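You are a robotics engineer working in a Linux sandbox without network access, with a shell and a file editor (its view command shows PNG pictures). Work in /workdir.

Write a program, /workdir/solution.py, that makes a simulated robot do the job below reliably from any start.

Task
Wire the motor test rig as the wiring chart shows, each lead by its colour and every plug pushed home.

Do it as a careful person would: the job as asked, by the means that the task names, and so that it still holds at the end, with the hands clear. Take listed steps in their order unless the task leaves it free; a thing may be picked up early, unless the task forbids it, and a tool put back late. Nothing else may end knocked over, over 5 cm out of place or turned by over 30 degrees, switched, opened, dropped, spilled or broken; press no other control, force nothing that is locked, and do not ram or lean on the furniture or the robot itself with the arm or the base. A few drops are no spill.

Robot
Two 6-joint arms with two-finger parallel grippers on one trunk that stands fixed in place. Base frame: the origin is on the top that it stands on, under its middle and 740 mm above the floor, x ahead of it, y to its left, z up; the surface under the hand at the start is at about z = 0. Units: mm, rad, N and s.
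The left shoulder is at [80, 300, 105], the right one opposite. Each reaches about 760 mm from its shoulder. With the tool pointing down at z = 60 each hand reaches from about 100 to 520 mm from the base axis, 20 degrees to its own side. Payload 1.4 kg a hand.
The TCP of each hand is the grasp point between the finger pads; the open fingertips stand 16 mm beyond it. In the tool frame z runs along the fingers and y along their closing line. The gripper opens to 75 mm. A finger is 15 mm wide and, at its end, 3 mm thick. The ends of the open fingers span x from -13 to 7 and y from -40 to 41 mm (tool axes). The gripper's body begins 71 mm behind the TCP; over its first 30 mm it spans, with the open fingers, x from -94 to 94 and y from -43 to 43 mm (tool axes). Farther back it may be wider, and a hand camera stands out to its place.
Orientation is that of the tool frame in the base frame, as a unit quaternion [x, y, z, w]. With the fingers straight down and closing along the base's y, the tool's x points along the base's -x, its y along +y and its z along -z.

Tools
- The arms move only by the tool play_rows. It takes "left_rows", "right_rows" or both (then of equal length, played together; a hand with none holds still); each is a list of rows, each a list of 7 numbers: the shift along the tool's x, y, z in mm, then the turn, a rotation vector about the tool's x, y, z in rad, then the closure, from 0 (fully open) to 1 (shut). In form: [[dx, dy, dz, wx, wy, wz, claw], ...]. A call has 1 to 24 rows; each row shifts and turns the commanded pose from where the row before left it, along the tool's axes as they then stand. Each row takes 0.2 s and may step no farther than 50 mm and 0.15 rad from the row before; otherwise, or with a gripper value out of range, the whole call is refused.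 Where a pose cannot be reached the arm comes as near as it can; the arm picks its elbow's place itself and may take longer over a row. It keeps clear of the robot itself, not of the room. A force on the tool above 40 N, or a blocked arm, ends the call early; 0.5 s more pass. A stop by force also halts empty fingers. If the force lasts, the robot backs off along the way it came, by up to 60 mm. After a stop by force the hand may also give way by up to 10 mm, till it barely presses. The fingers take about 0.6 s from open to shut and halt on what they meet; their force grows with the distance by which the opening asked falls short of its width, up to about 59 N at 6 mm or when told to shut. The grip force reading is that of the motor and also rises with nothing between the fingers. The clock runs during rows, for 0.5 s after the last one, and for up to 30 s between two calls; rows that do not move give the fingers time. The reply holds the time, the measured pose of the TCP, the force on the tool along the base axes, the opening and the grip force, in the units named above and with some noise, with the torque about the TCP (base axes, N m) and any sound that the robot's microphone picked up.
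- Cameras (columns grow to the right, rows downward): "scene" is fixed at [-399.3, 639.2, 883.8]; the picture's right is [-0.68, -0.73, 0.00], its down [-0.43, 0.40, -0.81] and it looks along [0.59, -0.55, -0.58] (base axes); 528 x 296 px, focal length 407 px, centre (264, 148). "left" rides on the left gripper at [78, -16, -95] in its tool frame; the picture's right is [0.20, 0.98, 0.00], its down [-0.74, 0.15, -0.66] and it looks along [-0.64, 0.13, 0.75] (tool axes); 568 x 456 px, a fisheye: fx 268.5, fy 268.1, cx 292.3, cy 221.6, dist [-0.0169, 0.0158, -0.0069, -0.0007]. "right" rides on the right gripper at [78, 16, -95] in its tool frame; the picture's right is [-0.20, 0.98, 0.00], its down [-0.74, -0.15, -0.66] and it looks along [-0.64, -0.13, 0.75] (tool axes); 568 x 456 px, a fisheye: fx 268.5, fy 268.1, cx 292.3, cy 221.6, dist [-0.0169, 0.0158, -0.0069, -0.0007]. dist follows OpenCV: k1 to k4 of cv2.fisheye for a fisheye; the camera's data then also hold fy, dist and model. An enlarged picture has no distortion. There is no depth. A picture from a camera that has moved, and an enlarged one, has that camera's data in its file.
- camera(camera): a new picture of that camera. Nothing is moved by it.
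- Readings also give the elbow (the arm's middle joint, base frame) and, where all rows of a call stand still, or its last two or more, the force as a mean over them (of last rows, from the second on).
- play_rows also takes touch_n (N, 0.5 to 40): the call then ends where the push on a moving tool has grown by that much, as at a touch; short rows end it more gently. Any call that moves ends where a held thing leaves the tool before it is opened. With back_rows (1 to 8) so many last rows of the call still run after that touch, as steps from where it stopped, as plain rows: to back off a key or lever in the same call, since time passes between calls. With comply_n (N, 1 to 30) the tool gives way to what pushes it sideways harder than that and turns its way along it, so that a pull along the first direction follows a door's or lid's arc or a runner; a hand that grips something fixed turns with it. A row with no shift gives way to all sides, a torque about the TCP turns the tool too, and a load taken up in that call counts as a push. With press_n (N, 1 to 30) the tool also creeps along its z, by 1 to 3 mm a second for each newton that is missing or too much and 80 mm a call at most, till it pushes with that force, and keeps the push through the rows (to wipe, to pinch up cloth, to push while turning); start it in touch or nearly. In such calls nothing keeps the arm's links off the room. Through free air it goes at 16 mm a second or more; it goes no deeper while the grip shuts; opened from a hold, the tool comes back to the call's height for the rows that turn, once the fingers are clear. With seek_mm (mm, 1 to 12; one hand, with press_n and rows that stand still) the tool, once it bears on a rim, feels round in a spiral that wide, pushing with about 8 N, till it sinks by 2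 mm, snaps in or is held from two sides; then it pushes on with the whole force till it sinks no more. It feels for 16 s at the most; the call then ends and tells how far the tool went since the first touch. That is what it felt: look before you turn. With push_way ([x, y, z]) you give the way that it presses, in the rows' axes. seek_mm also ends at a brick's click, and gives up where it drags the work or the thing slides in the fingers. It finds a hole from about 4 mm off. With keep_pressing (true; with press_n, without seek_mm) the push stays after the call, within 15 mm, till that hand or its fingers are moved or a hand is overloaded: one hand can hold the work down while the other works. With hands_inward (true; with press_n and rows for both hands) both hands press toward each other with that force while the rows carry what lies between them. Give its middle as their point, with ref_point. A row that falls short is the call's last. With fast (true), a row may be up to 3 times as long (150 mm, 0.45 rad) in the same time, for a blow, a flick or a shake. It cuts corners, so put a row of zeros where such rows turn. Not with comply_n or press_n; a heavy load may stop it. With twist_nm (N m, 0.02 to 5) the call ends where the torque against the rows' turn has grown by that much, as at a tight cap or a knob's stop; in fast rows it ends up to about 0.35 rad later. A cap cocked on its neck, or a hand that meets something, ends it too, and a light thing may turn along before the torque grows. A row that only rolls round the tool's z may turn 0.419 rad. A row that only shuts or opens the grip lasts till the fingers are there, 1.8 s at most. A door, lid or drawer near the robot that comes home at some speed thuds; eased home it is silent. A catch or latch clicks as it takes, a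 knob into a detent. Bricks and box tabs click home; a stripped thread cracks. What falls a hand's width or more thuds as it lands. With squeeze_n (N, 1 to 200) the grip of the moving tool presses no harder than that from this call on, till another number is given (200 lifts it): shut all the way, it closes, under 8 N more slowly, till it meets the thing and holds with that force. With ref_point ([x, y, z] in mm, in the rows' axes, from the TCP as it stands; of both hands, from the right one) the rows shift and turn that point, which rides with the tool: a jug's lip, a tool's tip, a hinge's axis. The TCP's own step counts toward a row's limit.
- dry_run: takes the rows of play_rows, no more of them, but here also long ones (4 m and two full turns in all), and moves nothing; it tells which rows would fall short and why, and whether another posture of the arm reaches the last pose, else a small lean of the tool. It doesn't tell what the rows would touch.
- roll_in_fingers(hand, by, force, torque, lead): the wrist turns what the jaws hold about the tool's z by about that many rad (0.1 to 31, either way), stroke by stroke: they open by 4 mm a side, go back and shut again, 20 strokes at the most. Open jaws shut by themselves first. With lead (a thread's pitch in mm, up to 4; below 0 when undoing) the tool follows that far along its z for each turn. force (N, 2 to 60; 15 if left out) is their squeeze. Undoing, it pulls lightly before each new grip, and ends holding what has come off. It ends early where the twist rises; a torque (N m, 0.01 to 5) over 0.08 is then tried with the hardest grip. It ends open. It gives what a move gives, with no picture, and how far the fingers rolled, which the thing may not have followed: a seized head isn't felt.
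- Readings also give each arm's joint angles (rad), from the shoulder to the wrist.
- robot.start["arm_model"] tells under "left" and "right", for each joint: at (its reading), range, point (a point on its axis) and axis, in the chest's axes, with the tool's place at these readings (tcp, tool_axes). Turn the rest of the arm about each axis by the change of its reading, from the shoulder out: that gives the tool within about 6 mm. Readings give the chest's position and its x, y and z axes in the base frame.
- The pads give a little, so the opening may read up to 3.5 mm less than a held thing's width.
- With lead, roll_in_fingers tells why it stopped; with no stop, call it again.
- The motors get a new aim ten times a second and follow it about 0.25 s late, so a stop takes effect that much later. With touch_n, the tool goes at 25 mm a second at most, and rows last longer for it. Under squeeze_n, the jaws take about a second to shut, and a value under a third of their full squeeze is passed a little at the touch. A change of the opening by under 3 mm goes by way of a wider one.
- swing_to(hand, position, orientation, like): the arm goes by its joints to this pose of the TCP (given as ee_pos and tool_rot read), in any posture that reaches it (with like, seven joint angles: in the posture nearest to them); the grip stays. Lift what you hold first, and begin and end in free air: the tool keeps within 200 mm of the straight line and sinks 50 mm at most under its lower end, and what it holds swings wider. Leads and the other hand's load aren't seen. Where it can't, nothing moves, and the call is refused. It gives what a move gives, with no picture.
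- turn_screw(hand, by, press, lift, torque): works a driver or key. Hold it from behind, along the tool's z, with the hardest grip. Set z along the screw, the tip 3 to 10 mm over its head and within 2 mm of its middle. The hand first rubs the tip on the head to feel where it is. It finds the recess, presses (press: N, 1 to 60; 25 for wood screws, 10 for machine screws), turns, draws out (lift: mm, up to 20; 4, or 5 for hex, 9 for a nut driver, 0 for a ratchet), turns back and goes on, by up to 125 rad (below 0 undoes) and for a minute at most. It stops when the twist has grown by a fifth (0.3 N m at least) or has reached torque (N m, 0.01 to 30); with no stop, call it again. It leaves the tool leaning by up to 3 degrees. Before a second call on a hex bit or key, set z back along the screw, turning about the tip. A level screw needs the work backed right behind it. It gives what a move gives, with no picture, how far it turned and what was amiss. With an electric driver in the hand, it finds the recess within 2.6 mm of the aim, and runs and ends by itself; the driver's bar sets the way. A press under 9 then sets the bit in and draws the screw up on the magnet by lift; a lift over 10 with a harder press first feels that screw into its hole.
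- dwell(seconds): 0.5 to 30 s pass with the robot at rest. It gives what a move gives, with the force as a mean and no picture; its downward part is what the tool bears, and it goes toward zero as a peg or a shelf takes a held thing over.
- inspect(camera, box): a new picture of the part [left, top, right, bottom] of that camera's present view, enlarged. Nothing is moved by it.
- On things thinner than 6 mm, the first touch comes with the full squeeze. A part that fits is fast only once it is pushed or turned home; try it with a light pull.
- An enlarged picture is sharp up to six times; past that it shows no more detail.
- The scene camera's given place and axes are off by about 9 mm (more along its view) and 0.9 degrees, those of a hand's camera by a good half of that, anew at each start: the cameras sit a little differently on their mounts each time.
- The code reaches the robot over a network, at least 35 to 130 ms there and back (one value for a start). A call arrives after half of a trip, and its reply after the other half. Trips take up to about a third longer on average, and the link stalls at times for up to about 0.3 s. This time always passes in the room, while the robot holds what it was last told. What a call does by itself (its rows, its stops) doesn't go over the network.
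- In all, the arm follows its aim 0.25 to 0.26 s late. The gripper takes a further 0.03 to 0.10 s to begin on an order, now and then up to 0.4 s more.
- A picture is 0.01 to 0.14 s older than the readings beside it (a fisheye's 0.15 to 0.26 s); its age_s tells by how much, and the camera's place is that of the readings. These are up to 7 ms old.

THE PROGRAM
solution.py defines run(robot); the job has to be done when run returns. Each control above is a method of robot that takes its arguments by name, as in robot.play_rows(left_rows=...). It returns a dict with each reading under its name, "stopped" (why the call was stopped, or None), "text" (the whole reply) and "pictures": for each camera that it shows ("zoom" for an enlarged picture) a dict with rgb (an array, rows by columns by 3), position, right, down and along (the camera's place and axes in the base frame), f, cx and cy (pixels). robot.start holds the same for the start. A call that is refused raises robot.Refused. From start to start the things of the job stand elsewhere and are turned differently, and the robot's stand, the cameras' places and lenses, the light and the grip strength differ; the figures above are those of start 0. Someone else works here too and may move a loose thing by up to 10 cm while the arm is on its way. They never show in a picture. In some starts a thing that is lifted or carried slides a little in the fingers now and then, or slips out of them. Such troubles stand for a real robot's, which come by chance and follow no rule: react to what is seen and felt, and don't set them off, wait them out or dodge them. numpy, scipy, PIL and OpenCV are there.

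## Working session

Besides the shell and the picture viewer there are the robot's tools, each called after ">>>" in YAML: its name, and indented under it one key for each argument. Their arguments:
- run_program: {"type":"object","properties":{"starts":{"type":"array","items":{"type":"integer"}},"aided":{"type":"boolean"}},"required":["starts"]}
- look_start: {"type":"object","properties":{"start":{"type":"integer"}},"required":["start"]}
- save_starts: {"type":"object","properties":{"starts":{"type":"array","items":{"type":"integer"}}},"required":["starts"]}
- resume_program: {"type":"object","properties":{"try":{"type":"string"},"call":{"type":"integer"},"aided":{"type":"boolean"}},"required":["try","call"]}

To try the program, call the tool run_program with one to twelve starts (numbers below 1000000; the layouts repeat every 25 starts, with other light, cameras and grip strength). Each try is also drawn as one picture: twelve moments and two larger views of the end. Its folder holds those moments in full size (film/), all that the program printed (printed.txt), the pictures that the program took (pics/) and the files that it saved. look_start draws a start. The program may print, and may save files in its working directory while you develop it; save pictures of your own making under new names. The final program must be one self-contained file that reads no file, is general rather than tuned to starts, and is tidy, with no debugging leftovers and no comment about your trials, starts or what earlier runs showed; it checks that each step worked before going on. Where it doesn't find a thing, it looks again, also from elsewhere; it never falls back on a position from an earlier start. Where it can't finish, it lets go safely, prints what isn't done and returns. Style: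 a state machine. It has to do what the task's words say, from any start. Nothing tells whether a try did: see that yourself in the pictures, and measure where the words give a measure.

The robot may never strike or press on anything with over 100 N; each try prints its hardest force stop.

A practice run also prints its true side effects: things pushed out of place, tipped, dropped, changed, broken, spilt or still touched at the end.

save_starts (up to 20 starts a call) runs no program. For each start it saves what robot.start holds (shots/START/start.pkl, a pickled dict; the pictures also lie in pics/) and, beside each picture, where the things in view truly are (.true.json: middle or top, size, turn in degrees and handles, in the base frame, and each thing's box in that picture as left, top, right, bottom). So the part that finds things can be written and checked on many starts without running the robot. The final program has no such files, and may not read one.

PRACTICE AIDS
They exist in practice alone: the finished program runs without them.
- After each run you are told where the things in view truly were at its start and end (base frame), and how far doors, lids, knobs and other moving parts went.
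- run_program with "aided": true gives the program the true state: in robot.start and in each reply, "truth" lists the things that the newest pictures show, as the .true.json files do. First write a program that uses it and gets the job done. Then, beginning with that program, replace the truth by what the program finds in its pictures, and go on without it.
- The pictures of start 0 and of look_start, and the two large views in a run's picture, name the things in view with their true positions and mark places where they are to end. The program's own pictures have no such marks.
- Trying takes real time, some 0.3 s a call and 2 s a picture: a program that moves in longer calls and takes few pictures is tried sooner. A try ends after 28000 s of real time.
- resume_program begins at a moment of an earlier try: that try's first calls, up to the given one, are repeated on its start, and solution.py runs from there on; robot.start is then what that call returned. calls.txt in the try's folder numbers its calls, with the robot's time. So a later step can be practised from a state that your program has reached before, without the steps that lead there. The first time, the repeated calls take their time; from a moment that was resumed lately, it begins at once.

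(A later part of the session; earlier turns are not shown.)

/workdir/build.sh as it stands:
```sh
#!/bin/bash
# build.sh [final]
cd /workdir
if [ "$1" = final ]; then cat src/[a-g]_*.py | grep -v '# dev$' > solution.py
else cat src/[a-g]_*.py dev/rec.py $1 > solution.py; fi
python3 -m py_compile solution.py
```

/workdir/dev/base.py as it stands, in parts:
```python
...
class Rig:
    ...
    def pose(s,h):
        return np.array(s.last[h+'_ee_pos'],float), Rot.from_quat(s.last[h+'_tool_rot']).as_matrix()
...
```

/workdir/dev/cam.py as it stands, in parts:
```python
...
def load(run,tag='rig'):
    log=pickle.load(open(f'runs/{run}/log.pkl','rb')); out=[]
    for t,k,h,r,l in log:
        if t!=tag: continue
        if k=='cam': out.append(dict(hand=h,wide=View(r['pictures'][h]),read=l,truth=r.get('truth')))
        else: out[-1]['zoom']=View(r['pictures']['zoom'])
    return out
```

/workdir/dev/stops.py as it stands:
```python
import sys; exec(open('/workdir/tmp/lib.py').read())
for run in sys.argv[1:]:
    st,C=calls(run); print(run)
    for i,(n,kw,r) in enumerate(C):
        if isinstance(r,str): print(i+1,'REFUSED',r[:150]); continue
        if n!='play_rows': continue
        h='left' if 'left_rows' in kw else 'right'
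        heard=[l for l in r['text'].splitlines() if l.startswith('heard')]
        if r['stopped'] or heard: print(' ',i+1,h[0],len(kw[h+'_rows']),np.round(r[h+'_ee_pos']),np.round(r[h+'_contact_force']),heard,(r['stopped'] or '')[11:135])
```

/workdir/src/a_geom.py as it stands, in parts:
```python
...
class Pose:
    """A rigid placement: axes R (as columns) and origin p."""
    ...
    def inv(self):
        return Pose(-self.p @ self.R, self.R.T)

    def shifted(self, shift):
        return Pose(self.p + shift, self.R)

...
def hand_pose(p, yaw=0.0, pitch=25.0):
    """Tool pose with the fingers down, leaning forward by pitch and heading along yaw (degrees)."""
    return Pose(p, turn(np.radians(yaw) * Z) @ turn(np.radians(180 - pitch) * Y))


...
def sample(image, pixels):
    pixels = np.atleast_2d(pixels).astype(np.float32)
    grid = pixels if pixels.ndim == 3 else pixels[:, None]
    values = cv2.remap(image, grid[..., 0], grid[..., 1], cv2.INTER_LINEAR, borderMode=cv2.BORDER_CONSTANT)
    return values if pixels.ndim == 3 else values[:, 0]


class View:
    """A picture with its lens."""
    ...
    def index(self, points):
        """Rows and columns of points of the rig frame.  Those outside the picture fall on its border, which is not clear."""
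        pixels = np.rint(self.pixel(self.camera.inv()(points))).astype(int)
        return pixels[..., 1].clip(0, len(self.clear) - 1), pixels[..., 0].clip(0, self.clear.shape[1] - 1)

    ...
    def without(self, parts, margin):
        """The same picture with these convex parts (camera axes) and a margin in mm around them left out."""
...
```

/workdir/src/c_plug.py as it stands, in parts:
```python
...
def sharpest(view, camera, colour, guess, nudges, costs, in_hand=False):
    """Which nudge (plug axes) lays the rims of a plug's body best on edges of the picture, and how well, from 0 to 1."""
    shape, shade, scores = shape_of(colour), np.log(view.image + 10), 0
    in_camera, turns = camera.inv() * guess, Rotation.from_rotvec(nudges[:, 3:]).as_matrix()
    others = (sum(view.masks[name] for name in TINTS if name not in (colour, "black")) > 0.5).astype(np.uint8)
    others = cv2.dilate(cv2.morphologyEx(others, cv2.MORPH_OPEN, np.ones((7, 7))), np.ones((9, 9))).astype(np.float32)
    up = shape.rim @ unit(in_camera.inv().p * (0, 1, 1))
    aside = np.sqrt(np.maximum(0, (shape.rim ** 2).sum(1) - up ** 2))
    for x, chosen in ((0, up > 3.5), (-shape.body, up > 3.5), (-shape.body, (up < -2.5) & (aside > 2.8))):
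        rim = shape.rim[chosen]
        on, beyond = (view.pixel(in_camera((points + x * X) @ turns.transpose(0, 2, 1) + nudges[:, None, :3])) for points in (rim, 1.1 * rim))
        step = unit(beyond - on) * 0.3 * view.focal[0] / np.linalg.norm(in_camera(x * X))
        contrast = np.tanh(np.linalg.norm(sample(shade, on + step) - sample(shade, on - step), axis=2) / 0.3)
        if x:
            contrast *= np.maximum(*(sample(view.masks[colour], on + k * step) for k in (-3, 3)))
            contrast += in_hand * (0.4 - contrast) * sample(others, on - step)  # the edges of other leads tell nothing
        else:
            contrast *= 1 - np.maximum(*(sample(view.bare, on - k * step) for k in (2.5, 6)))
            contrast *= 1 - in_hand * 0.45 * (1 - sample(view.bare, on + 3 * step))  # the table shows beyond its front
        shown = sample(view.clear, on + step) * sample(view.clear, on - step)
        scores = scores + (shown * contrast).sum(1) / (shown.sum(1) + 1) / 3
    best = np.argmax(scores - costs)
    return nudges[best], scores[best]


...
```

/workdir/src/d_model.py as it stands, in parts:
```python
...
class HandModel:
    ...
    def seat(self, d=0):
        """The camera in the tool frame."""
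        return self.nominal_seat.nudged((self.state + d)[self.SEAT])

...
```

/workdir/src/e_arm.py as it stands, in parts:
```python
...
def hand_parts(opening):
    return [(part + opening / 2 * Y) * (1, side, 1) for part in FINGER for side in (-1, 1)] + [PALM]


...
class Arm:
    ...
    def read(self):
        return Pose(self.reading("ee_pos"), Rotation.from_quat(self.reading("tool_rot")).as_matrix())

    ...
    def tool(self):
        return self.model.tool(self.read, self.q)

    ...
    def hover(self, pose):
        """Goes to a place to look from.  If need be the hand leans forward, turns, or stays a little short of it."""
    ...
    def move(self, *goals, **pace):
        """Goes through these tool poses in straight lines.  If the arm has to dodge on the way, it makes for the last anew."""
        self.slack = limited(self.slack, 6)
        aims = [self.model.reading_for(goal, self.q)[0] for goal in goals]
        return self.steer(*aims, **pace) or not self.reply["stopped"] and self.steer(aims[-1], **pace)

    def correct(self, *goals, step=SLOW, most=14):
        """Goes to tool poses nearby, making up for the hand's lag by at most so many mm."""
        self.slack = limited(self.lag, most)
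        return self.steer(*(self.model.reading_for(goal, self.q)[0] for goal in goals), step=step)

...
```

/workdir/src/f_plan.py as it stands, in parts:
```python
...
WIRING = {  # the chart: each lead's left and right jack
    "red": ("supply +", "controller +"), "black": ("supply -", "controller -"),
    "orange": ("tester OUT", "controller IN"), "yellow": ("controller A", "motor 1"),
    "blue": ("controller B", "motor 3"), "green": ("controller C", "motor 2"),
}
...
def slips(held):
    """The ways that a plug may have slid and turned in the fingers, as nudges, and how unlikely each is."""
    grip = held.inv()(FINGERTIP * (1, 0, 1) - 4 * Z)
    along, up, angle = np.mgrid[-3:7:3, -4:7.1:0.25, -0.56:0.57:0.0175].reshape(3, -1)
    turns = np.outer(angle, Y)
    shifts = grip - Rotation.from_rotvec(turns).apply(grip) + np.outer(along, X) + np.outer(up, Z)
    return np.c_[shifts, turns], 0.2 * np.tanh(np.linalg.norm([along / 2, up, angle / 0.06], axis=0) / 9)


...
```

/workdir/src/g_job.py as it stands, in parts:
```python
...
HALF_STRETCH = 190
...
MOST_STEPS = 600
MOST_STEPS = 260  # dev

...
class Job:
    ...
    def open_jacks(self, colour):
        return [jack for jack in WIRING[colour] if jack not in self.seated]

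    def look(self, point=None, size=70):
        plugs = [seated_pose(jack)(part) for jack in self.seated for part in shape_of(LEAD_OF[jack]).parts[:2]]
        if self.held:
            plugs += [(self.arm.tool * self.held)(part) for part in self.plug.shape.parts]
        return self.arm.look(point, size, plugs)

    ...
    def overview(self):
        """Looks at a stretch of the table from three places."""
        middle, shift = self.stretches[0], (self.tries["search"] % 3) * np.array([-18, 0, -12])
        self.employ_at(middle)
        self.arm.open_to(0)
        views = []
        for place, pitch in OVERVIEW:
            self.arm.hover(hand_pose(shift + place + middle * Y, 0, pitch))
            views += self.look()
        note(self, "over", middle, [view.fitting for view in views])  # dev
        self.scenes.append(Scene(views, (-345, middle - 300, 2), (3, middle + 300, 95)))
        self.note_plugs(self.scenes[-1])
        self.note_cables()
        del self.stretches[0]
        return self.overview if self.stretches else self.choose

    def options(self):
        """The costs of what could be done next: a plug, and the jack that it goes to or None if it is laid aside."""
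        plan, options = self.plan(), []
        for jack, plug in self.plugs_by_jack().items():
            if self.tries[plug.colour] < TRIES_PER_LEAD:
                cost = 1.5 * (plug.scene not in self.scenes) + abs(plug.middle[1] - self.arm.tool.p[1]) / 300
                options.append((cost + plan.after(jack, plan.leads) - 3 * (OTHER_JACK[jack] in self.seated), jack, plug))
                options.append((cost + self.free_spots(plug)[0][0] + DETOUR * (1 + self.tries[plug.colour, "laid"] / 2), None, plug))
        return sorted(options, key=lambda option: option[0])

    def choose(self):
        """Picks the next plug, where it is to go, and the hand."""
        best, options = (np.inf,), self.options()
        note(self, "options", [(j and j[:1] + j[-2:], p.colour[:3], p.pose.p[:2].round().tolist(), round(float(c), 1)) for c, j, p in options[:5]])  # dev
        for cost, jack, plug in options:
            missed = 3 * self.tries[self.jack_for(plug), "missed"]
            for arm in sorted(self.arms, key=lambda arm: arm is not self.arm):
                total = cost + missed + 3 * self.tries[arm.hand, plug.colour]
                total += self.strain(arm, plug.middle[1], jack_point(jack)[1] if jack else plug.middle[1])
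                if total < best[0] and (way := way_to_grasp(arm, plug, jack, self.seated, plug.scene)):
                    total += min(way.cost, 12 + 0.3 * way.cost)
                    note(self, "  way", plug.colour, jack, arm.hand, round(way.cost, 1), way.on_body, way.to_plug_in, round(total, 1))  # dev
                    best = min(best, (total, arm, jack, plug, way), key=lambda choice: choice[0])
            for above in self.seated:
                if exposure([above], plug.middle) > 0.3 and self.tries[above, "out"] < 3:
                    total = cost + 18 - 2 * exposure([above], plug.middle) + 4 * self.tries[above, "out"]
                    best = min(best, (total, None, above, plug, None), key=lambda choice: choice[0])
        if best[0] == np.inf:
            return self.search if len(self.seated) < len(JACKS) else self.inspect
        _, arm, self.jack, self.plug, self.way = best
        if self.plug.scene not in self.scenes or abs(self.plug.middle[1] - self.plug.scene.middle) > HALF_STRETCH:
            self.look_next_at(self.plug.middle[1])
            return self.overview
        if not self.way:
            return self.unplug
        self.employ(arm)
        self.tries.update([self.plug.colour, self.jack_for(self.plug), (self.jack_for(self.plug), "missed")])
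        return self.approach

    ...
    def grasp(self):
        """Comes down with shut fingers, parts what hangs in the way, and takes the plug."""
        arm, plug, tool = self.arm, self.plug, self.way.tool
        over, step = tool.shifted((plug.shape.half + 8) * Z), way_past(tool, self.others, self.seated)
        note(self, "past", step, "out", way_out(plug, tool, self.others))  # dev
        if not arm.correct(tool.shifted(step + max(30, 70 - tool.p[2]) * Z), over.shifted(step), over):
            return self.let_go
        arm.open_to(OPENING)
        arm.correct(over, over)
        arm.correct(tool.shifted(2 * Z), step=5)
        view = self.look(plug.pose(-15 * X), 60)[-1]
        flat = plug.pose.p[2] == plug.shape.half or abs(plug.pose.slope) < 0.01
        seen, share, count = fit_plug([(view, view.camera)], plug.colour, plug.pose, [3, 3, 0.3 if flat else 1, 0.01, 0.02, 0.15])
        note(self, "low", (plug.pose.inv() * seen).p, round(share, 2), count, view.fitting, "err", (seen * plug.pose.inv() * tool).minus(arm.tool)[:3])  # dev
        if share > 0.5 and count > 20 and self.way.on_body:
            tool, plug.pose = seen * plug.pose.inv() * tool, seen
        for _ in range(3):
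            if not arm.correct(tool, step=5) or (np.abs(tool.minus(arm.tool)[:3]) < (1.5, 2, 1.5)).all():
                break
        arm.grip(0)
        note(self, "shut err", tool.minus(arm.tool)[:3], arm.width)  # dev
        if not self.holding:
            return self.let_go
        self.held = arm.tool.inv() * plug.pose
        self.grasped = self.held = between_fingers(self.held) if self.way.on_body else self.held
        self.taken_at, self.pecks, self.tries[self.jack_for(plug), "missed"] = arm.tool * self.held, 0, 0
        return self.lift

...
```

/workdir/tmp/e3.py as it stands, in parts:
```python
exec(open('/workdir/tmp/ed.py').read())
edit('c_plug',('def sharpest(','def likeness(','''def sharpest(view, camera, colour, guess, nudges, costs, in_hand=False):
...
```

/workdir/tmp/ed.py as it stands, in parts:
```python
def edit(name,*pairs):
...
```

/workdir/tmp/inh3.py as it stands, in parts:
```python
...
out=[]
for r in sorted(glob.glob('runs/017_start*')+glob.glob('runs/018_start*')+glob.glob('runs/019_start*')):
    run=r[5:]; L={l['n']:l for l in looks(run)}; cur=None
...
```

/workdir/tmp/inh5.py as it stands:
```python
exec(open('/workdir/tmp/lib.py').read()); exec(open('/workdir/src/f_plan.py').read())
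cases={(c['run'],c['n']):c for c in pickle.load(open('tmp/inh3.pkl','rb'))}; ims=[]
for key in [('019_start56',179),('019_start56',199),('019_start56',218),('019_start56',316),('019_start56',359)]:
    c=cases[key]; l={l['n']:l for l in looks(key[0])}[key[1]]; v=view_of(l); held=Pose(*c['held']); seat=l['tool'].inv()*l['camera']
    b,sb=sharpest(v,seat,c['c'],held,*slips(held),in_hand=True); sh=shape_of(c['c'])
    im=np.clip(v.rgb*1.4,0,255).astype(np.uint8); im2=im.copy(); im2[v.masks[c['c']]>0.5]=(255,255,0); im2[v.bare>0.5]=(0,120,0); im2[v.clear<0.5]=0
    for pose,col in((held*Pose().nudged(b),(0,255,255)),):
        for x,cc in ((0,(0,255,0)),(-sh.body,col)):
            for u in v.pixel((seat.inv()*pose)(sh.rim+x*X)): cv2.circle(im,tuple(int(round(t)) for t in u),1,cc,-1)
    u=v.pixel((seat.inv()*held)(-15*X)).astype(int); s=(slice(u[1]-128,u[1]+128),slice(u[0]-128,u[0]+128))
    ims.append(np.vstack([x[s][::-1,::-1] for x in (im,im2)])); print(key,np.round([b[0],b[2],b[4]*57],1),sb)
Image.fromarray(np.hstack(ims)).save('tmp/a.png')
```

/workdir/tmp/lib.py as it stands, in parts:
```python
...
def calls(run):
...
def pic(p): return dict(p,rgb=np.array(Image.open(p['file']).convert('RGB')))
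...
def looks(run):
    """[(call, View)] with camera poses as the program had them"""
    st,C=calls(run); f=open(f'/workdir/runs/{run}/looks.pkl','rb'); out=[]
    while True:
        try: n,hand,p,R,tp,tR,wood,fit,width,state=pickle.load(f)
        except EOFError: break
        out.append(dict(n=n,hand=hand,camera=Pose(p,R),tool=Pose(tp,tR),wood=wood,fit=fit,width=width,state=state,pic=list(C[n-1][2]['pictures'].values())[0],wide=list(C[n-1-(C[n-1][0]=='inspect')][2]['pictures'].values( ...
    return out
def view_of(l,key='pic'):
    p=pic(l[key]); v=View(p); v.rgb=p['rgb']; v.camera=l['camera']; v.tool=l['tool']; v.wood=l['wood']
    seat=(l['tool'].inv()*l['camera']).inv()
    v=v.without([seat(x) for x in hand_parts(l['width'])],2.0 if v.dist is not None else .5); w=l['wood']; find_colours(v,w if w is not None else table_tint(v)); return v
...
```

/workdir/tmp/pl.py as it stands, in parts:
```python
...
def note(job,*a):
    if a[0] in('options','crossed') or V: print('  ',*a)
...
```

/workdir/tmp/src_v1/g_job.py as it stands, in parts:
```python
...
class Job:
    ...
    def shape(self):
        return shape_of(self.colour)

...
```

```bash
cd /workdir && sed -i "s/for key in \[.*\]:/for key in [('019_start56',179),('019_start56',218),('019_start56',359),('019_start57',265),('019_start55',455),('019_start60',522)]:/" tmp/inh5.py; python3 tmp/inh5.py; python3 - <<'E'
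exec(open('/workdir/tmp/lib.py').read())
st,C=calls('019_start56')
for n in (173,178,179,182,199,218):
    r=C[n-1][2]
    print(n,C[n-1][0],[(t['name'],t.get('centre'),t.get('yaw'),t.get('size')) for t in r.get('truth',[]) if 'orange plug' in t['name']],r.get('left_ee_pos'))
E
```

```text
('019_start56', 179) [ 5.4 -3.1 16. ] 0.8256812
('019_start56', 218) [ 5.4 -3.1 16. ] 0.8199404
('019_start56', 359) [0.  0.1 1. ] 0.87298894
('019_start57', 265) [3. 0. 0.] 0.8433223
('019_start55', 455) [ -0.6   5.6 -28.9] 0.60676986
('019_start60', 522) [0.  0.8 0. ] 0.7785413
173 inspect [('orange plug', [340.0, 93.0, 10.0], -132.0, [12.0, 12.0, 42.0]), ('orange plug', [366.0, -32.0, 6.0], -103.0, [12.0, 12.0, 42.0])] None
178 camera [('orange plug', [330.0, 103.0, 9.0], -80.0, [12.0, 12.0, 42.0]), ('orange plug', [341.0, 24.0, 61.0], -178.0, [12.0, 12.0, 42.0])] None
179 inspect [('orange plug', [330.0, 103.0, 9.0], -80.0, [12.0, 12.0, 42.0]), ('orange plug', [341.0, 24.0, 61.0], -178.0, [12.0, 12.0, 42.0])] None
182 inspect [('orange plug', [341.0, 112.0, 8.0], -50.0, [12.0, 12.0, 42.0]), ('orange plug', [410.0, 26.0, 41.0], -1.0, [12.0, 12.0, 42.0])] None
199 inspect [('orange plug', [338.0, 124.0, 9.0], -76.0, [12.0, 12.0, 42.0]), ('orange plug', [338.0, 27.0, 67.0], -179.0, [12.0, 12.0, 42.0])] None
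218 inspect [('orange plug', [337.0, 129.0, 8.0], -73.0, [12.0, 12.0, 42.0]), ('orange plug', [338.0, 26.0, 66.0], -179.0, [12.0, 12.0, 42.0])] None
```

View /workdir/tmp/a.png

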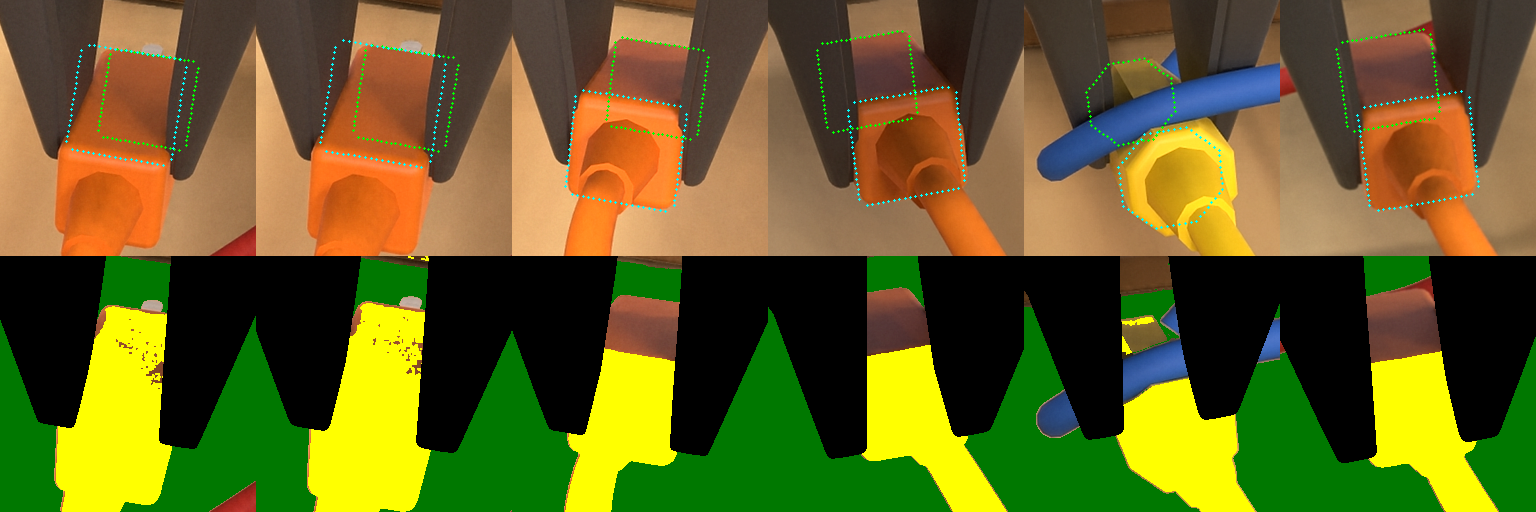

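```bash
cd /workdir && cat tmp/inh4.py; cat tmp/ed.py
```

```text
exec(open('/workdir/tmp/lib.py').read()); exec(open('/workdir/src/f_plan.py').read())
cases=[c for c in pickle.load(open('tmp/inh3.pkl','rb')) if c['run'].startswith(sys.argv[1])]; run=None; D=[]
for c in cases:
    if c['run']!=run: run=c['run']; L={l['n']:l for l in looks(run)}
    l=L[c['n']]; v=view_of(l); held=Pose(*c['held']); seat=l['tool'].inv()*l['camera']
    b,sb=sharpest(v,seat,c['c'],held,*slips(held),in_hand=True); f=np.round([b[0],b[2],b[4]*57],1); D.append(sb)
    if abs(f[2])>3.5 or abs(c['was'][2])>3.5 or sb<0.63 or c['ok'] is False: print(run[2:].replace('_start',':'),c['n'],c['c'],c['k'],c['ok'],'run',c['was'],'new',f,round(sb,2))
print(len(D),np.percentile(D,[5,10,50]))
def edit(name,*pairs):
    fn=f'/workdir/src/{name}.py'; s=open(fn).read()
    for p in pairs:
        if len(p)==2:
            assert s.count(p[0])==1,(name,p[0],s.count(p[0])); s=s.replace(*p)
        else:
            a=s.index(p[0]); b=s.index(p[1],a) if p[1] else len(s); s=s[:a]+p[2]+s[b:]
    open(fn,'w').write(s)
```

```bash
cd /workdir && cat > tmp/inh6.py <<'E'
# in-hand fit on all cases -> pickle
exec(open('/workdir/tmp/lib.py').read()); exec(open('/workdir/src/f_plan.py').read())
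cases=pickle.load(open('tmp/inh3.pkl','rb')); run=None; D={}
for c in cases:
    if c['run']!=run: run=c['run']; L={l['n']:l for l in looks(run)}
    l=L[c['n']]; v=view_of(l); held=Pose(*c['held']); seat=l['tool'].inv()*l['camera']
    b,sb=sharpest(v,seat,c['c'],held,*slips(held),in_hand=True); D[run,c['n']]=(c['c'],c['k'],c['ok'],np.round([b[0],b[2],b[4]*57,sb],2))
pickle.dump(D,open(sys.argv[1],'wb'))
E
cp -r src tmp/src_before && time python3 tmp/inh6.py tmp/fitA.pkl && python3 - <<'E'
exec(open('/workdir/tmp/ed.py').read())
edit('f_plan',("np.mgrid[-3:7:3, -4:7.1:0.25,","np.mgrid[-3:7:3, -7:7.1:0.25,"))
edit('c_plug',("""    for x, chosen in ((0, up > 3.5), (-shape.body, up > 3.5), (-shape.body, (up < -2.5) & (aside > 2.8))):""",
"""    upper, lower = up > 3.5, (up < -2.5) & (aside > 2.8)
    for x, chosen in ((0, upper), (-shape.body, upper), (-shape.body, lower)):"""),
("""            contrast += in_hand * (0.4""","""            contrast *= 1 - (in_hand and chosen is lower) * 0.6 * sample(view.masks[colour], on + 3 * step)
            contrast += in_hand * (0.4"""))
E
time python3 tmp/inh6.py tmp/fitB.pkl; cat > tmp/cmp.py <<'E'
import pickle,sys,numpy as np
np.set_printoptions(suppress=True)
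A,B=(pickle.load(open(f,'rb')) for f in sys.argv[1:3])
for k in A:
    a,b=A[k][3],B[k][3]
    if abs(a[1]-b[1])>0.7 or abs(a[2]-b[2])>2.5 or (a[3]>.62)!=(b[3]>.62): print(k,*A[k][:3],a,b)
print(np.percentile([v[3][3] for v in A.values()],[5,10,50]),np.percentile([v[3][3] for v in B.values()],[5,10,50]))
E
python3 tmp/cmp.py tmp/fitA.pkl tmp/fitB.pkl
```

```text
('017_start10', 578) black 0 True [-0.06  0.89 -2.99  0.64] [-0.06  0.89 -2.99  0.58]
('017_start8', 576) red 0 False [-0.34  4.3  -6.98  0.47] [ -4.35 -10.01  24.94   0.54]
('017_start8', 778) orange 0 True [ 2.96  1.36 -1.    0.35] [0.   0.   0.   0.28]
('018_start12', 865) blue 0 True [0.   0.5  0.   0.64] [0.   0.5  0.   0.62]
('018_start14', 433) red 0 True [ 2.98 -0.61 -1.    0.6 ] [-0.02  0.39 -1.    0.56]
('019_start55', 455) yellow 0 False [ -0.55   5.6  -28.93   0.61] [ -6.76   4.89 -29.92   0.68]
('019_start56', 179) orange 0 False [ 5.43 -3.1  15.96  0.83] [  2.4   -1.32 -11.97   0.83]
('019_start56', 199) orange 1 False [ 5.43 -3.1  15.96  0.82] [  2.48  -1.66 -10.97   0.81]
('019_start56', 218) orange 2 False [ 5.43 -3.1  15.96  0.82] [  2.4   -1.57 -11.97   0.82]
('019_start56', 236) orange 3 False [ 5.43 -3.1  15.96  0.82] [  2.4   -1.57 -11.97   0.81]
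('019_start56', 254) orange 4 False [ 5.43 -3.1  15.96  0.82] [  2.4   -1.57 -11.97   0.82]
('019_start56', 270) orange 5 False [ 5.43 -3.35 15.96  0.82] [  2.4   -1.57 -11.97   0.83]
('019_start56', 950) green 0 True [3.   0.5  0.   0.49] [  5.23   5.16 -11.97   0.52]
[0.64 0.71 0.84] [0.63 0.71 0.84]
real	2m26.014s
user	2m29.608s
sys	0m5.873s

real	2m41.813s
user	2m48.221s
sys	0m6.539s
```

```bash
cd /workdir && awk '$1>=460 && $1<=1030' runs/019_start56/notes.txt | grep -E "options|STATE (unplug|search|inspect|set_down|put_back)|spot|pull .*pop|seen blue" | cut -c1-210
```

```text
466 629s r seen blue [(0.9, array([ -30., -337.,    6.]), 16, 0)] 
466 629s r options [('c B', 'blu', [-30.0, -337.0], 6.9), ('c A', 'yel', [-24.0, -553.0], 8.9), (None, 'yel', [-34.0, -612.0], 12.8), (None, 'gre', [-42.0, -454.0], 13.9), ('m 2', 'gre', [-42.0, -514.0], 14.8)]
503 677s r seen blue [(0.43, array([ -14., -394.,    6.]), 19, 0)] 
503 677s r options [('c A', 'yel', [-23.0, -553.0], 1.4), (None, 'yel', [-34.0, -612.0], 7.5), ('m 1', 'yel', [-34.0, -612.0], 7.7), (None, 'gre', [-42.0, -453.0], 9.5), ('m 2', 'gre', [-43.0, -514.0], 9.9)] 
542 728s r seen blue [(0.47, array([ -14., -395.,    6.]), 20, 0)] 
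542 728s r options [('m 3', 'blu', [-14.0, -395.0], 5.8), ('m 1', 'yel', [-41.0, -609.0], 16.1), (None, 'blu', [-14.0, -395.0], 17.1), (None, 'yel', [-41.0, -609.0], 25.0), (None, 'gre', [-42.0, -514.0], 26.9)]
581 782s r options [('m 2', 'gre', [-42.0, -514.0], 0.5), ('c C', 'gre', [-42.0, -454.0], 1.1), (None, 'gre', [-42.0, -514.0], 6.3), (None, 'gre', [-42.0, -454.0], 8.6)] 
618 829s r options [('c C', 'gre', [-11.0, -446.0], -2.5), (None, 'gre', [-11.0, -446.0], 6.9)] 
650 869s r STATE search green controller C 
656 875s r seen blue [(0.66, array([ -13., -395.,    6.]), 20, 0), (0.31, array([  -0., -402.,    5.]), 6, 0)] 
665 888s l seen blue [(0.77, array([ -14., -396.,    6.]), 20, 0)] 
674 901s r seen blue [(0.47, array([ -16., -396.,    8.]), 21, 0), (0.27, array([ -62., -413.,   38.]), -177, -17)] 
674 901s r options [('m 3', 'blu', [-13.0, -395.0], -1.4), (None, 'blu', [-13.0, -395.0], 8.7)] 
674 901s r STATE unplug blue controller B 
686 920s r pull 9 [14.42 -0.4   1.91  0.54 -2.49 -0.64] {'snap', 'pop'} 
687 923s r STATE set_down blue controller B 
687 923s r spot 3.8 [ -80.  -510.     6.2] 0 
698 937s r seen blue [(0.93, array([ -80., -516.,    7.]), -29, -5), (0.31, array([-157., -458.,   10.]), -39, 3)] 
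698 937s r options [('c B', 'blu', [-80.0, -516.0], 5.6), (None, 'blu', [-80.0, -516.0], 20.1)] 
730 978s r STATE search blue controller B 
736 985s r seen blue [(0.55, array([ -30., -411.,    5.]), -17, -22), (0.49, array([ -29., -408.,    5.]), 38, 0)] 
754 1011s r options [('m 3', 'blu', [-30.0, -411.0], -1.6), (None, 'blu', [-30.0, -411.0], 13.6)] 
754 1011s r STATE unplug blue controller B 
766 1031s r pull 9 [37.42  6.57 12.27  1.71 -8.22 -1.36] {'snap', 'pop'} 
767 1033s r STATE set_down blue controller B 
767 1033s r spot 1.2 [ -80.  -660.     6.2] 0 
779 1052s r seen blue [(0.94, array([ -81., -667.,    8.]), -33, 0), (0.66, array([ -37., -425.,    5.]), 32, -11), (0.3, array([ -99., -460.,    6.]), 26, 0)] 
779 1052s r options [('c B', 'blu', [-37.0, -425.0], 1.1), ('m 3', 'blu', [-81.0, -667.0], 8.3), (None, 'blu', [-37.0, -425.0], 13.8), (None, 'blu', [-81.0, -667.0], 19.3)] 
816 1102s r seen blue [(0.8, array([ -34., -430.,    6.]), 24, 0)] 
816 1102s r options [('c B', 'blu', [-34.0, -430.0], -2.5), (None, 'blu', [-34.0, -430.0], 13.2)] 
816 1102s r STATE unplug blue controller C 
829 1125s r STATE set_down green controller C 
829 1125s r spot 1.7 [ -80.  -510.     6.2] 0 
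840 1139s r seen blue [(0.33, array([ -43., -650.,   45.]), -42, 2)] 
840 1139s r options [('c C', 'gre', [-65.0, -515.0], -2.5), (None, 'gre', [-65.0, -515.0], 9.5)] 
877 1185s r STATE search green controller C 
892 1196s r seen blue [(0.77, array([ -39., -420.,    7.]), 29, -2)] 
901 1208s l seen blue [(0.68, array([ -43., -415.,   11.]), 46, 11), (0.27, array([ -80., -421.,   12.]), 168, 6)] 
910 1222s r seen blue [(0.87, array([ -38., -420.,    6.]), 31, 0)] 
910 1222s r options [('c B', 'blu', [-39.0, -420.0], -2.0), (None, 'blu', [-39.0, -420.0], 13.6)] 
910 1222s r STATE unplug blue controller C 
922 1243s r pull 9 [15.12 -0.21  1.61 -0.11 -2.54 -1.  ] {'snap', 'pop'} 
923 1246s r STATE set_down green controller C 
923 1246s r spot 1.5 [ -80.  -500.     6.2] 0 
934 1259s r seen blue [(0.33, array([ -69., -435.,   20.]), -158, 35)] 
934 1259s r options [('c C', 'gre', [-58.0, -511.0], -2.5), (None, 'gre', [-58.0, -511.0], 13.5)] 
967 1301s r STATE search green controller C 
982 1312s r seen blue [(0.86, array([ -37., -419.,    5.]), 36, 0)] 
991 1325s l seen blue [(0.76, array([ -38., -420.,    6.]), 17, -10)] 
1000 1338s r seen blue [(0.73, array([ -41., -420.,    9.]), 34, -5), (0.39, array([ -47., -649.,   43.]), -44, -7)] 
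1000 1338s r options [('c B', 'blu', [-41.0, -420.0], -2.2), (None, 'blu', [-41.0, -420.0], 13.4)] 
1013 1362s r STATE set_down blue controller B 
1013 1362s r spot 1.8 [ -80.   -510.     13.97] 1 
1025 1379s r seen blue [(0.89, array([ -18., -499.,    6.]), 15, 0)] 
1025 1379s r options [('c B', 'blu', [-18.0, -499.0], -2.3), (None, 'blu', [-18.0, -499.0], 16.4)] 
```

```bash
cd /workdir && awk '$1>=455 && $1<=470 || $1>=830 && $1<=841' runs/019_start56/notes.txt | cut -c1-150 | grep -E "over|STATE"; python3 dev/sheet.py 019_start56 462 464 466 836 838 840 -c 3 -w 520 2>&1 | tail -3
```

```text
457 615s l STATE look_again black controller - 
457 615s l STATE overview black controller - 
466 629s r over -446.1612374011264 [267, 202, 166] 
466 629s r STATE choose black controller - 
466 629s r STATE approach blue controller B 
832 1130s r STATE let_go green controller C 
833 1131s r STATE look_again green controller C 
833 1131s r STATE overview green controller C 
840 1139s r over -473.86095642248006 [164, 119, 51] 
840 1139s r STATE choose green controller C 
840 1139s r STATE approach green controller C 
```

View /workdir/tmp/a.png

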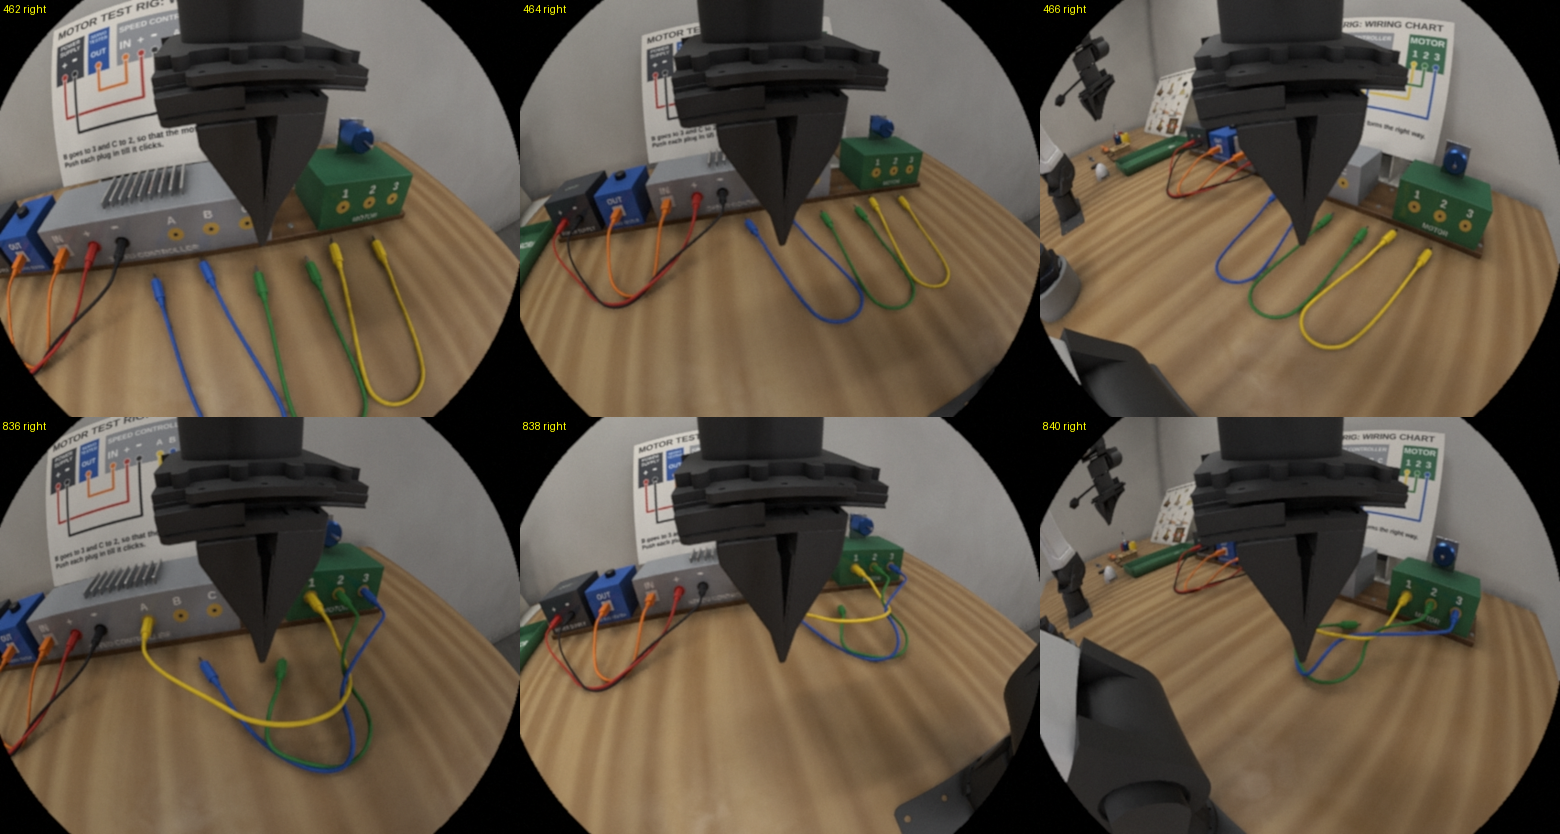

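```bash
cd /workdir && cat > tmp/blind.py <<'E'
exec(open('/workdir/tmp/lib.py').read())
import glob
res=[]
for r in sorted(glob.glob('runs/019_start*')):
    run=r[5:]; L=looks(run); idx={l['n']:i for i,l in enumerate(L)}
    for line in open(r+'/notes.txt'):
        w=line.split()
        if len(w)>4 and w[3]=='over':
            mid=float(w[4]); i=idx[int(w[0])]; ls=L[i-2:i+1]
            G=np.mgrid[-150:-10:10.,-190:191:10.,6:7].reshape(3,-1).T+mid*Y
            cnt=0; yaws=[]
            for l in ls:
                p=pic(l['pic']); v=View(p); v.camera=l['camera']; seat=(l['tool'].inv()*l['camera']).inv()
                v=v.without([seat(x) for x in hand_parts(l['width'])],2.0)
                cnt=cnt+v.clear[v.index(G)]; R=l['tool'].R; yaws.append(int(np.degrees(np.arctan2(-R[0,1],R[1,1]))))
            ok=(G[:,1]<70)&(G[:,1]>-720)
            bad=G[(cnt<2)&ok]
            res.append((l['hand'],mid,len(bad),yaws,(bad.min(0)[:2]-(0,mid),bad.max(0)[:2]-(0,mid)) if len(bad) else None))
pickle.dump(res,open('tmp/blind.pkl','wb'))
res.sort(key=lambda r:(r[0],r[1]))
for r in res[::5]: print(r[0],round(r[1]),r[2],r[3],r[4])
print(len(res),np.mean([r[2]>0 for r in res]),np.mean([r[2]>5 for r in res]))
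E
python3 tmp/blind.py
```

```text
left -320 0 [0, 0, 0] None
left -262 0 [0, 0, 0] None
left -215 0 [0, 0, 0] None
left -215 0 [0, 0, 0] None
left -200 0 [0, 0, 0] None
left -189 0 [0, 24, 0] None
left -173 0 [0, 0, 0] None
left -137 0 [0, 0, 0] None
left -120 0 [0, 0, 0] None
left -120 0 [0, 24, 0] None
left -94 0 [0, 24, 0] None
left -68 0 [0, 0, 0] None
left -60 6 [0, 50, 0] (array([-100.,  -90.]), array([-20., -80.]))
right -620 0 [0, 49, 0] None
right -615 0 [0, 24, 0] None
right -575 13 [0, -24, 0] (array([ -50., -140.]), array([ -20., -110.]))
right -570 9 [0, -24, 0] (array([ -40., -150.]), array([ -20., -110.]))
right -545 5 [0, -24, 0] (array([ -30., -110.]), array([-20., -90.]))
right -531 0 [0, 0, 24] None
right -530 80 [0, -49, 0] (array([-130., -180.]), array([-20., -90.]))
right -530 4 [0, 0, 24] (array([-20., -30.]), array([-20.,   0.]))
right -530 54 [0, -49, 0] (array([-120., -180.]), array([ -20., -110.]))
right -525 0 [0, 0, 24] None
right -509 52 [0, -50, 0] (array([-110., -180.]), array([ -20., -100.]))
right -485 105 [0, 0, 50] (array([-130.,  -30.]), array([-20., 100.]))
right -474 108 [0, 0, 50] (array([-130.,  -30.]), array([-20., 110.]))
right -456 66 [0, 0, 49] (array([-100.,   10.]), array([-20., 100.]))
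right -436 0 [0, 0, 0] None
right -431 0 [0, 0, 24] None
right -419 42 [0, 0, 49] (array([-90.,  10.]), array([-20.,  90.]))
right -410 0 [0, 0, 0] None
right -402 0 [0, 0, -25] None
right -391 0 [0, 0, 24] None
right -386 48 [0, 0, 49] (array([-90.,  20.]), array([-20., 100.]))
right -381 0 [0, 0, -25] None
right -365 0 [0, 0, -25] None
right -342 31 [0, 0, 49] (array([-70.,  20.]), array([-20.,  80.]))
right -335 32 [0, 0, 49] (array([-80.,  40.]), array([-20.,  90.]))
right -325 18 [0, 0, -50] (array([-110.,   80.]), array([-20., 100.]))
right -322 0 [0, 0, -25] None
right -320 37 [0, 0, 49] (array([-90.,  30.]), array([-20.,  90.]))
right -320 0 [0, 0, 0] None
right -320 0 [0, 0, -25] None
right -311 0 [0, 0, -25] None
right -306 0 [0, 0, 0] None
right -299 0 [0, 0, -25] None
right -281 0 [0, 0, -25] None
right -270 0 [0, 0, -25] None
right -261 0 [0, 0, -25] None
right -256 0 [0, 0, 0] None
right -245 0 [0, 0, 0] None
right -226 0 [0, 0, 0] None
right -196 0 [0, 0, 0] None
right -120 0 [0, 0, 0] None
right -120 0 [0, 0, 0] None
272 0.3272058823529412 0.26838235294117646
```

```bash
cd /workdir && python3 - <<'E'
exec(open('/workdir/tmp/ed.py').read())
edit('g_job',
('''        """Looks at a stretch of the table from three places."""''','''        """Looks at a stretch of the table from three places, and from a fourth if the fingers hid too much of it."""'''),
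('''        note(self, "over", middle''','''        strip = np.mgrid[-150:-15:10, -HALF_STRETCH:HALF_STRETCH:10, 6:7].reshape(3, -1).T
        hidden = strip[sum(view.clear[view.index(strip + middle * Y)] for view in views) < 2]
        if len(hidden) > 2:
            self.arm.hover(hand_pose((-105, middle + np.copysign(80, hidden[:, 1].mean()), 135), 0, 10))
            views += self.look()
        note(self, "over", middle'''),
('DETOUR * (1 + self.tries[plug.colour, "laid"] / 2)','DETOUR * (1 + self.tries[plug.colour, "laid"])'),
('''        note(self, "options",''','''        note(self, "missing", [c for c in WIRING if len(self.loose[c]) < len(self.open_jacks(c))]) if len(self.all_loose) + len(self.seated) < 12 else 0  # dev
        note(self, "options",'''),
('MOST_STEPS = 260  # dev','MOST_STEPS = 330  # dev'))
E
awk '$1>=757 && $1<=778' runs/019_start53/notes.txt | cut -c1-220; python3 dev/stops.py 019_start53 | cut -c1-330 | tail -8; python3 dev/sheet.py 019_start53 760 762 767 -c 3 -w 520 | tail -1
```

```text
757 1063s l over -60.0 [84, 57, 99] 
757 1063s l seen black [(0.82, array([ -8., -38.,   5.]), 41, 0)] 
757 1063s l crossed {} 
757 1063s l STATE choose green controller C 
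757 1063s l options [('s -', 'bla', [-8.0, -38.0], -2.5), (None, 'bla', [-8.0, -38.0], 15.6)] 
757 1063s l   way black supply - left 9.9 True True 7.4 
757 1063s l STATE approach black supply - 
762 1069s l hover [ -9.18 -37.58   5.58] 44 -1 0.77 0.85 46 82 [-0.61  1.75  0.09] 
762 1069s l way 8.6 True True [-19.76   0.02  -4.7 ] 
762 1069s l STATE grasp black supply - 
762 1069s l past [0. 0. 0.] out 0 
767 1076s l low [ 0.31 -0.28 -0.07] 0.69 27 45 err [  4.3   -2.67 -11.25] 
769 1079s l shut err [  0.07  -5.25 -10.99] 0.0 
769 1079s l STATE let_go black supply - 
770 1081s l STATE look_again black supply - 
770 1081s l STATE overview black supply - 
777 1090s l over -60.0 [87, 52, 106] 
777 1090s l seen black [(0.82, array([-17., -27.,   5.]), 51, 0)] 
777 1090s l crossed {} 
777 1090s l STATE choose black supply - 
777 1090s l options [('s -', 'bla', [-17.0, -27.0], -2.5), (None, 'bla', [-17.0, -27.0], 17.1)] 
777 1090s l   way black supply - left 7.1 True True 7.6 
777 1090s l STATE approach black supply - 
  559 r 6 [ 425. -406.   61.] [-13.   3.  -4.] ['heard: snap'] 
  599 r 6 [ 424. -166.   61.] [-9.  0.  3.] ['heard: snap'] 
  638 r 6 [ 423. -125.   62.] [-13.  -2.  -2.] ['heard: snap'] 
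  678 r 6 [424. -58.  63.] [-12.  -3.  -3.] ['heard: snap'] 
  724 r 6 [ 411. -206.   60.] [0. 2. 3.] [] row 6 (right hand): the arm was blocked; the commanded pose is now the measured one
  741 r 6 [ 419. -206.   62.] [-14.  -1.   1.] ['heard: snap'] 
  768 l 4 [412. 202.  23.] [-4.  2.  5.] [] row 4 (left hand): the force on the tool passed its limit at 45 N (the readings are from after the stop); the commanded pose
  806 l 6 [426. 210.  51.] [-14.   1.  -0.] ['heard: snap'] 
```

View /workdir/tmp/a.png

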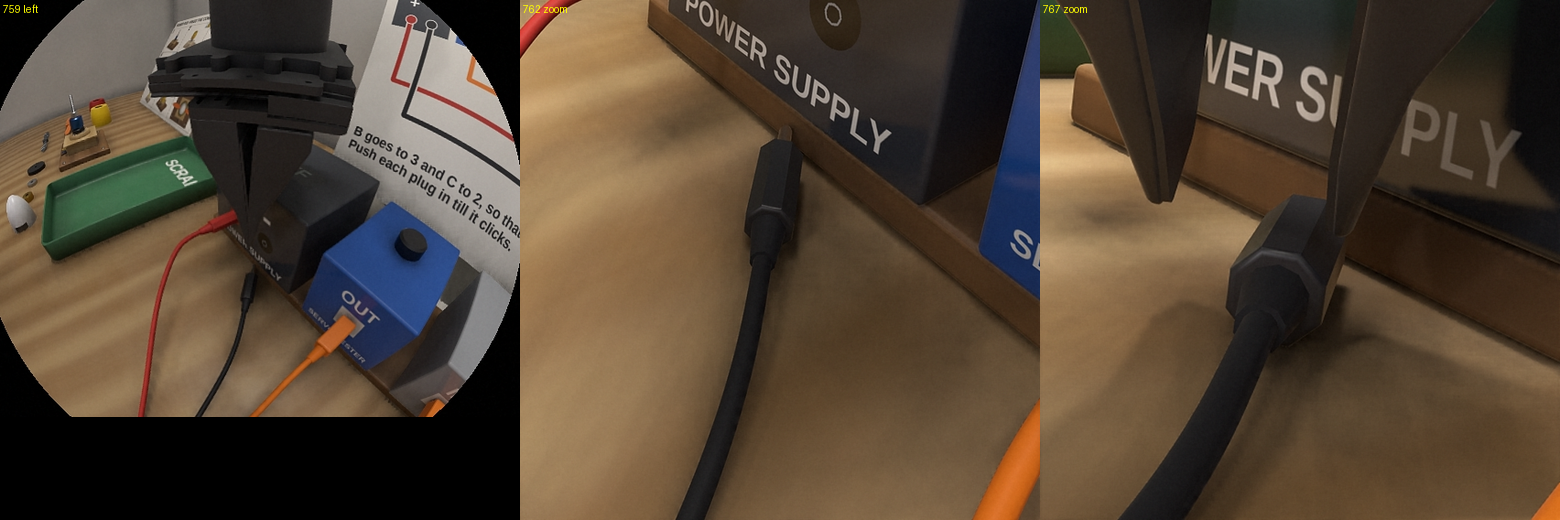

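```bash
cd /workdir && python3 - <<'E'
import glob,re,numpy as np
np.set_printoptions(suppress=True,precision=1)
E=[]
for r in sorted(glob.glob('runs/01[789]_start*')):
    for line in open(r+'/notes.txt'):
        w=line.split()
        if len(w)<5 or not w[0].isdigit(): continue
        num=[float(x) for x in re.findall(r'-?\d+\.?\d*(?:e-?\d+)?',' '.join(w[4:]).split('STOP')[0])]
        if w[3]=='hover': head=num[3]
        if w[3]=='low': low=np.array(num[-3:]); n=w[0]
        if w[3]=='shut':
            h=np.radians(head); lat=-low[0]*np.sin(h)+low[1]*np.cos(h); E.append((lat,low[2]))
            if low[2]<-6.5 or abs(lat)>3.2: print(r[5:],n,w[2],'lat %.1f z %.1f'%(lat,low[2]),'shut',num,'STOP' in line)
E=np.array(E); print(len(E),np.percentile(np.abs(E[:,0]),[50,90,99]),np.percentile(E[:,1],[1,10,50,90]))
E
```

```text
017_start0 578 r lat 3.7 z -3.5 shut [-1.25, -0.44, -0.19, 9.9] False
017_start10 374 r lat -26.4 z 4.6 shut [-7.41, -15.81, 9.81, 0.0] False
017_start10 445 r lat 0.5 z -11.5 shut [2.24, 0.11, -5.22, 9.7] False
017_start3 363 l lat -3.6 z -2.8 shut [0.08, 0.24, -0.97, 10.0] False
017_start3 528 l lat -5.9 z -12.1 shut [3.6, -3.01, -2.84, 9.5] False
017_start4 464 l lat 3.3 z -4.8 shut [-2.05, -7.12, 2.0, 0.0] False
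017_start4 735 r lat -3.2 z -4.4 shut [-3.68, -1.92, -0.58, 0.0] False
017_start7 553 l lat 5.3 z -1.3 shut [0.37, -0.11, -0.51, 1.6] False
017_start8 568 l lat 4.5 z -3.9 shut [-0.95, 0.49, 0.07, 9.9] False
018_start12 834 r lat 11.5 z -4.3 shut [0.52, 0.53, 0.89, 1.9] False
018_start16 566 r lat 5.8 z -4.0 shut [3.66, -0.6, 1.66, 2.1] False
019_start51 717 r lat -4.1 z -1.5 shut [0.11, 1.02, 1.18, 2.4] False
019_start53 277 l lat -4.2 z -3.9 shut [0.26, 0.24, -0.49, 9.9] False
019_start53 701 r lat 6.8 z -5.5 shut [2.49, -0.8, -0.17, 9.9] False
019_start53 767 l lat -4.9 z -11.2 shut [0.07, -5.25, -10.99, 0.0] False
019_start56 1010 r lat -3.6 z -2.0 shut [0.21, -0.72, -1.2, 2.4] False
019_start57 549 r lat -0.6 z -6.7 shut [-0.18, 1.7, 0.01, 9.9] False
019_start59 243 r lat 3.3 z -4.7 shut [0.25, -0.77, 0.13, 9.9] False
019_start60 318 r lat 0.8 z -7.2 shut [-1.29, 2.16, 0.05, 8.9] False
568 [0.6 1.7 5. ] [-5.9 -4.3 -3.  -1.7]
```

```bash
cd /workdir && python3 - <<'E'
exec(open('/workdir/tmp/ed.py').read())
edit('g_job',
('''            tool, plug.pose = seen * plug.pose.inv() * tool, seen
''','''            tool, plug.pose = seen * plug.pose.inv() * tool, seen
        if arm.tool.p[2] > tool.p[2] + 8:  # a finger stands on the plug
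            arm.move(tool.shifted(15 * Z))
            arm.correct(tool.shifted(15 * Z))
'''))
E
./build.sh && cp -r src old/src_v25
```

```text
(no output)
```

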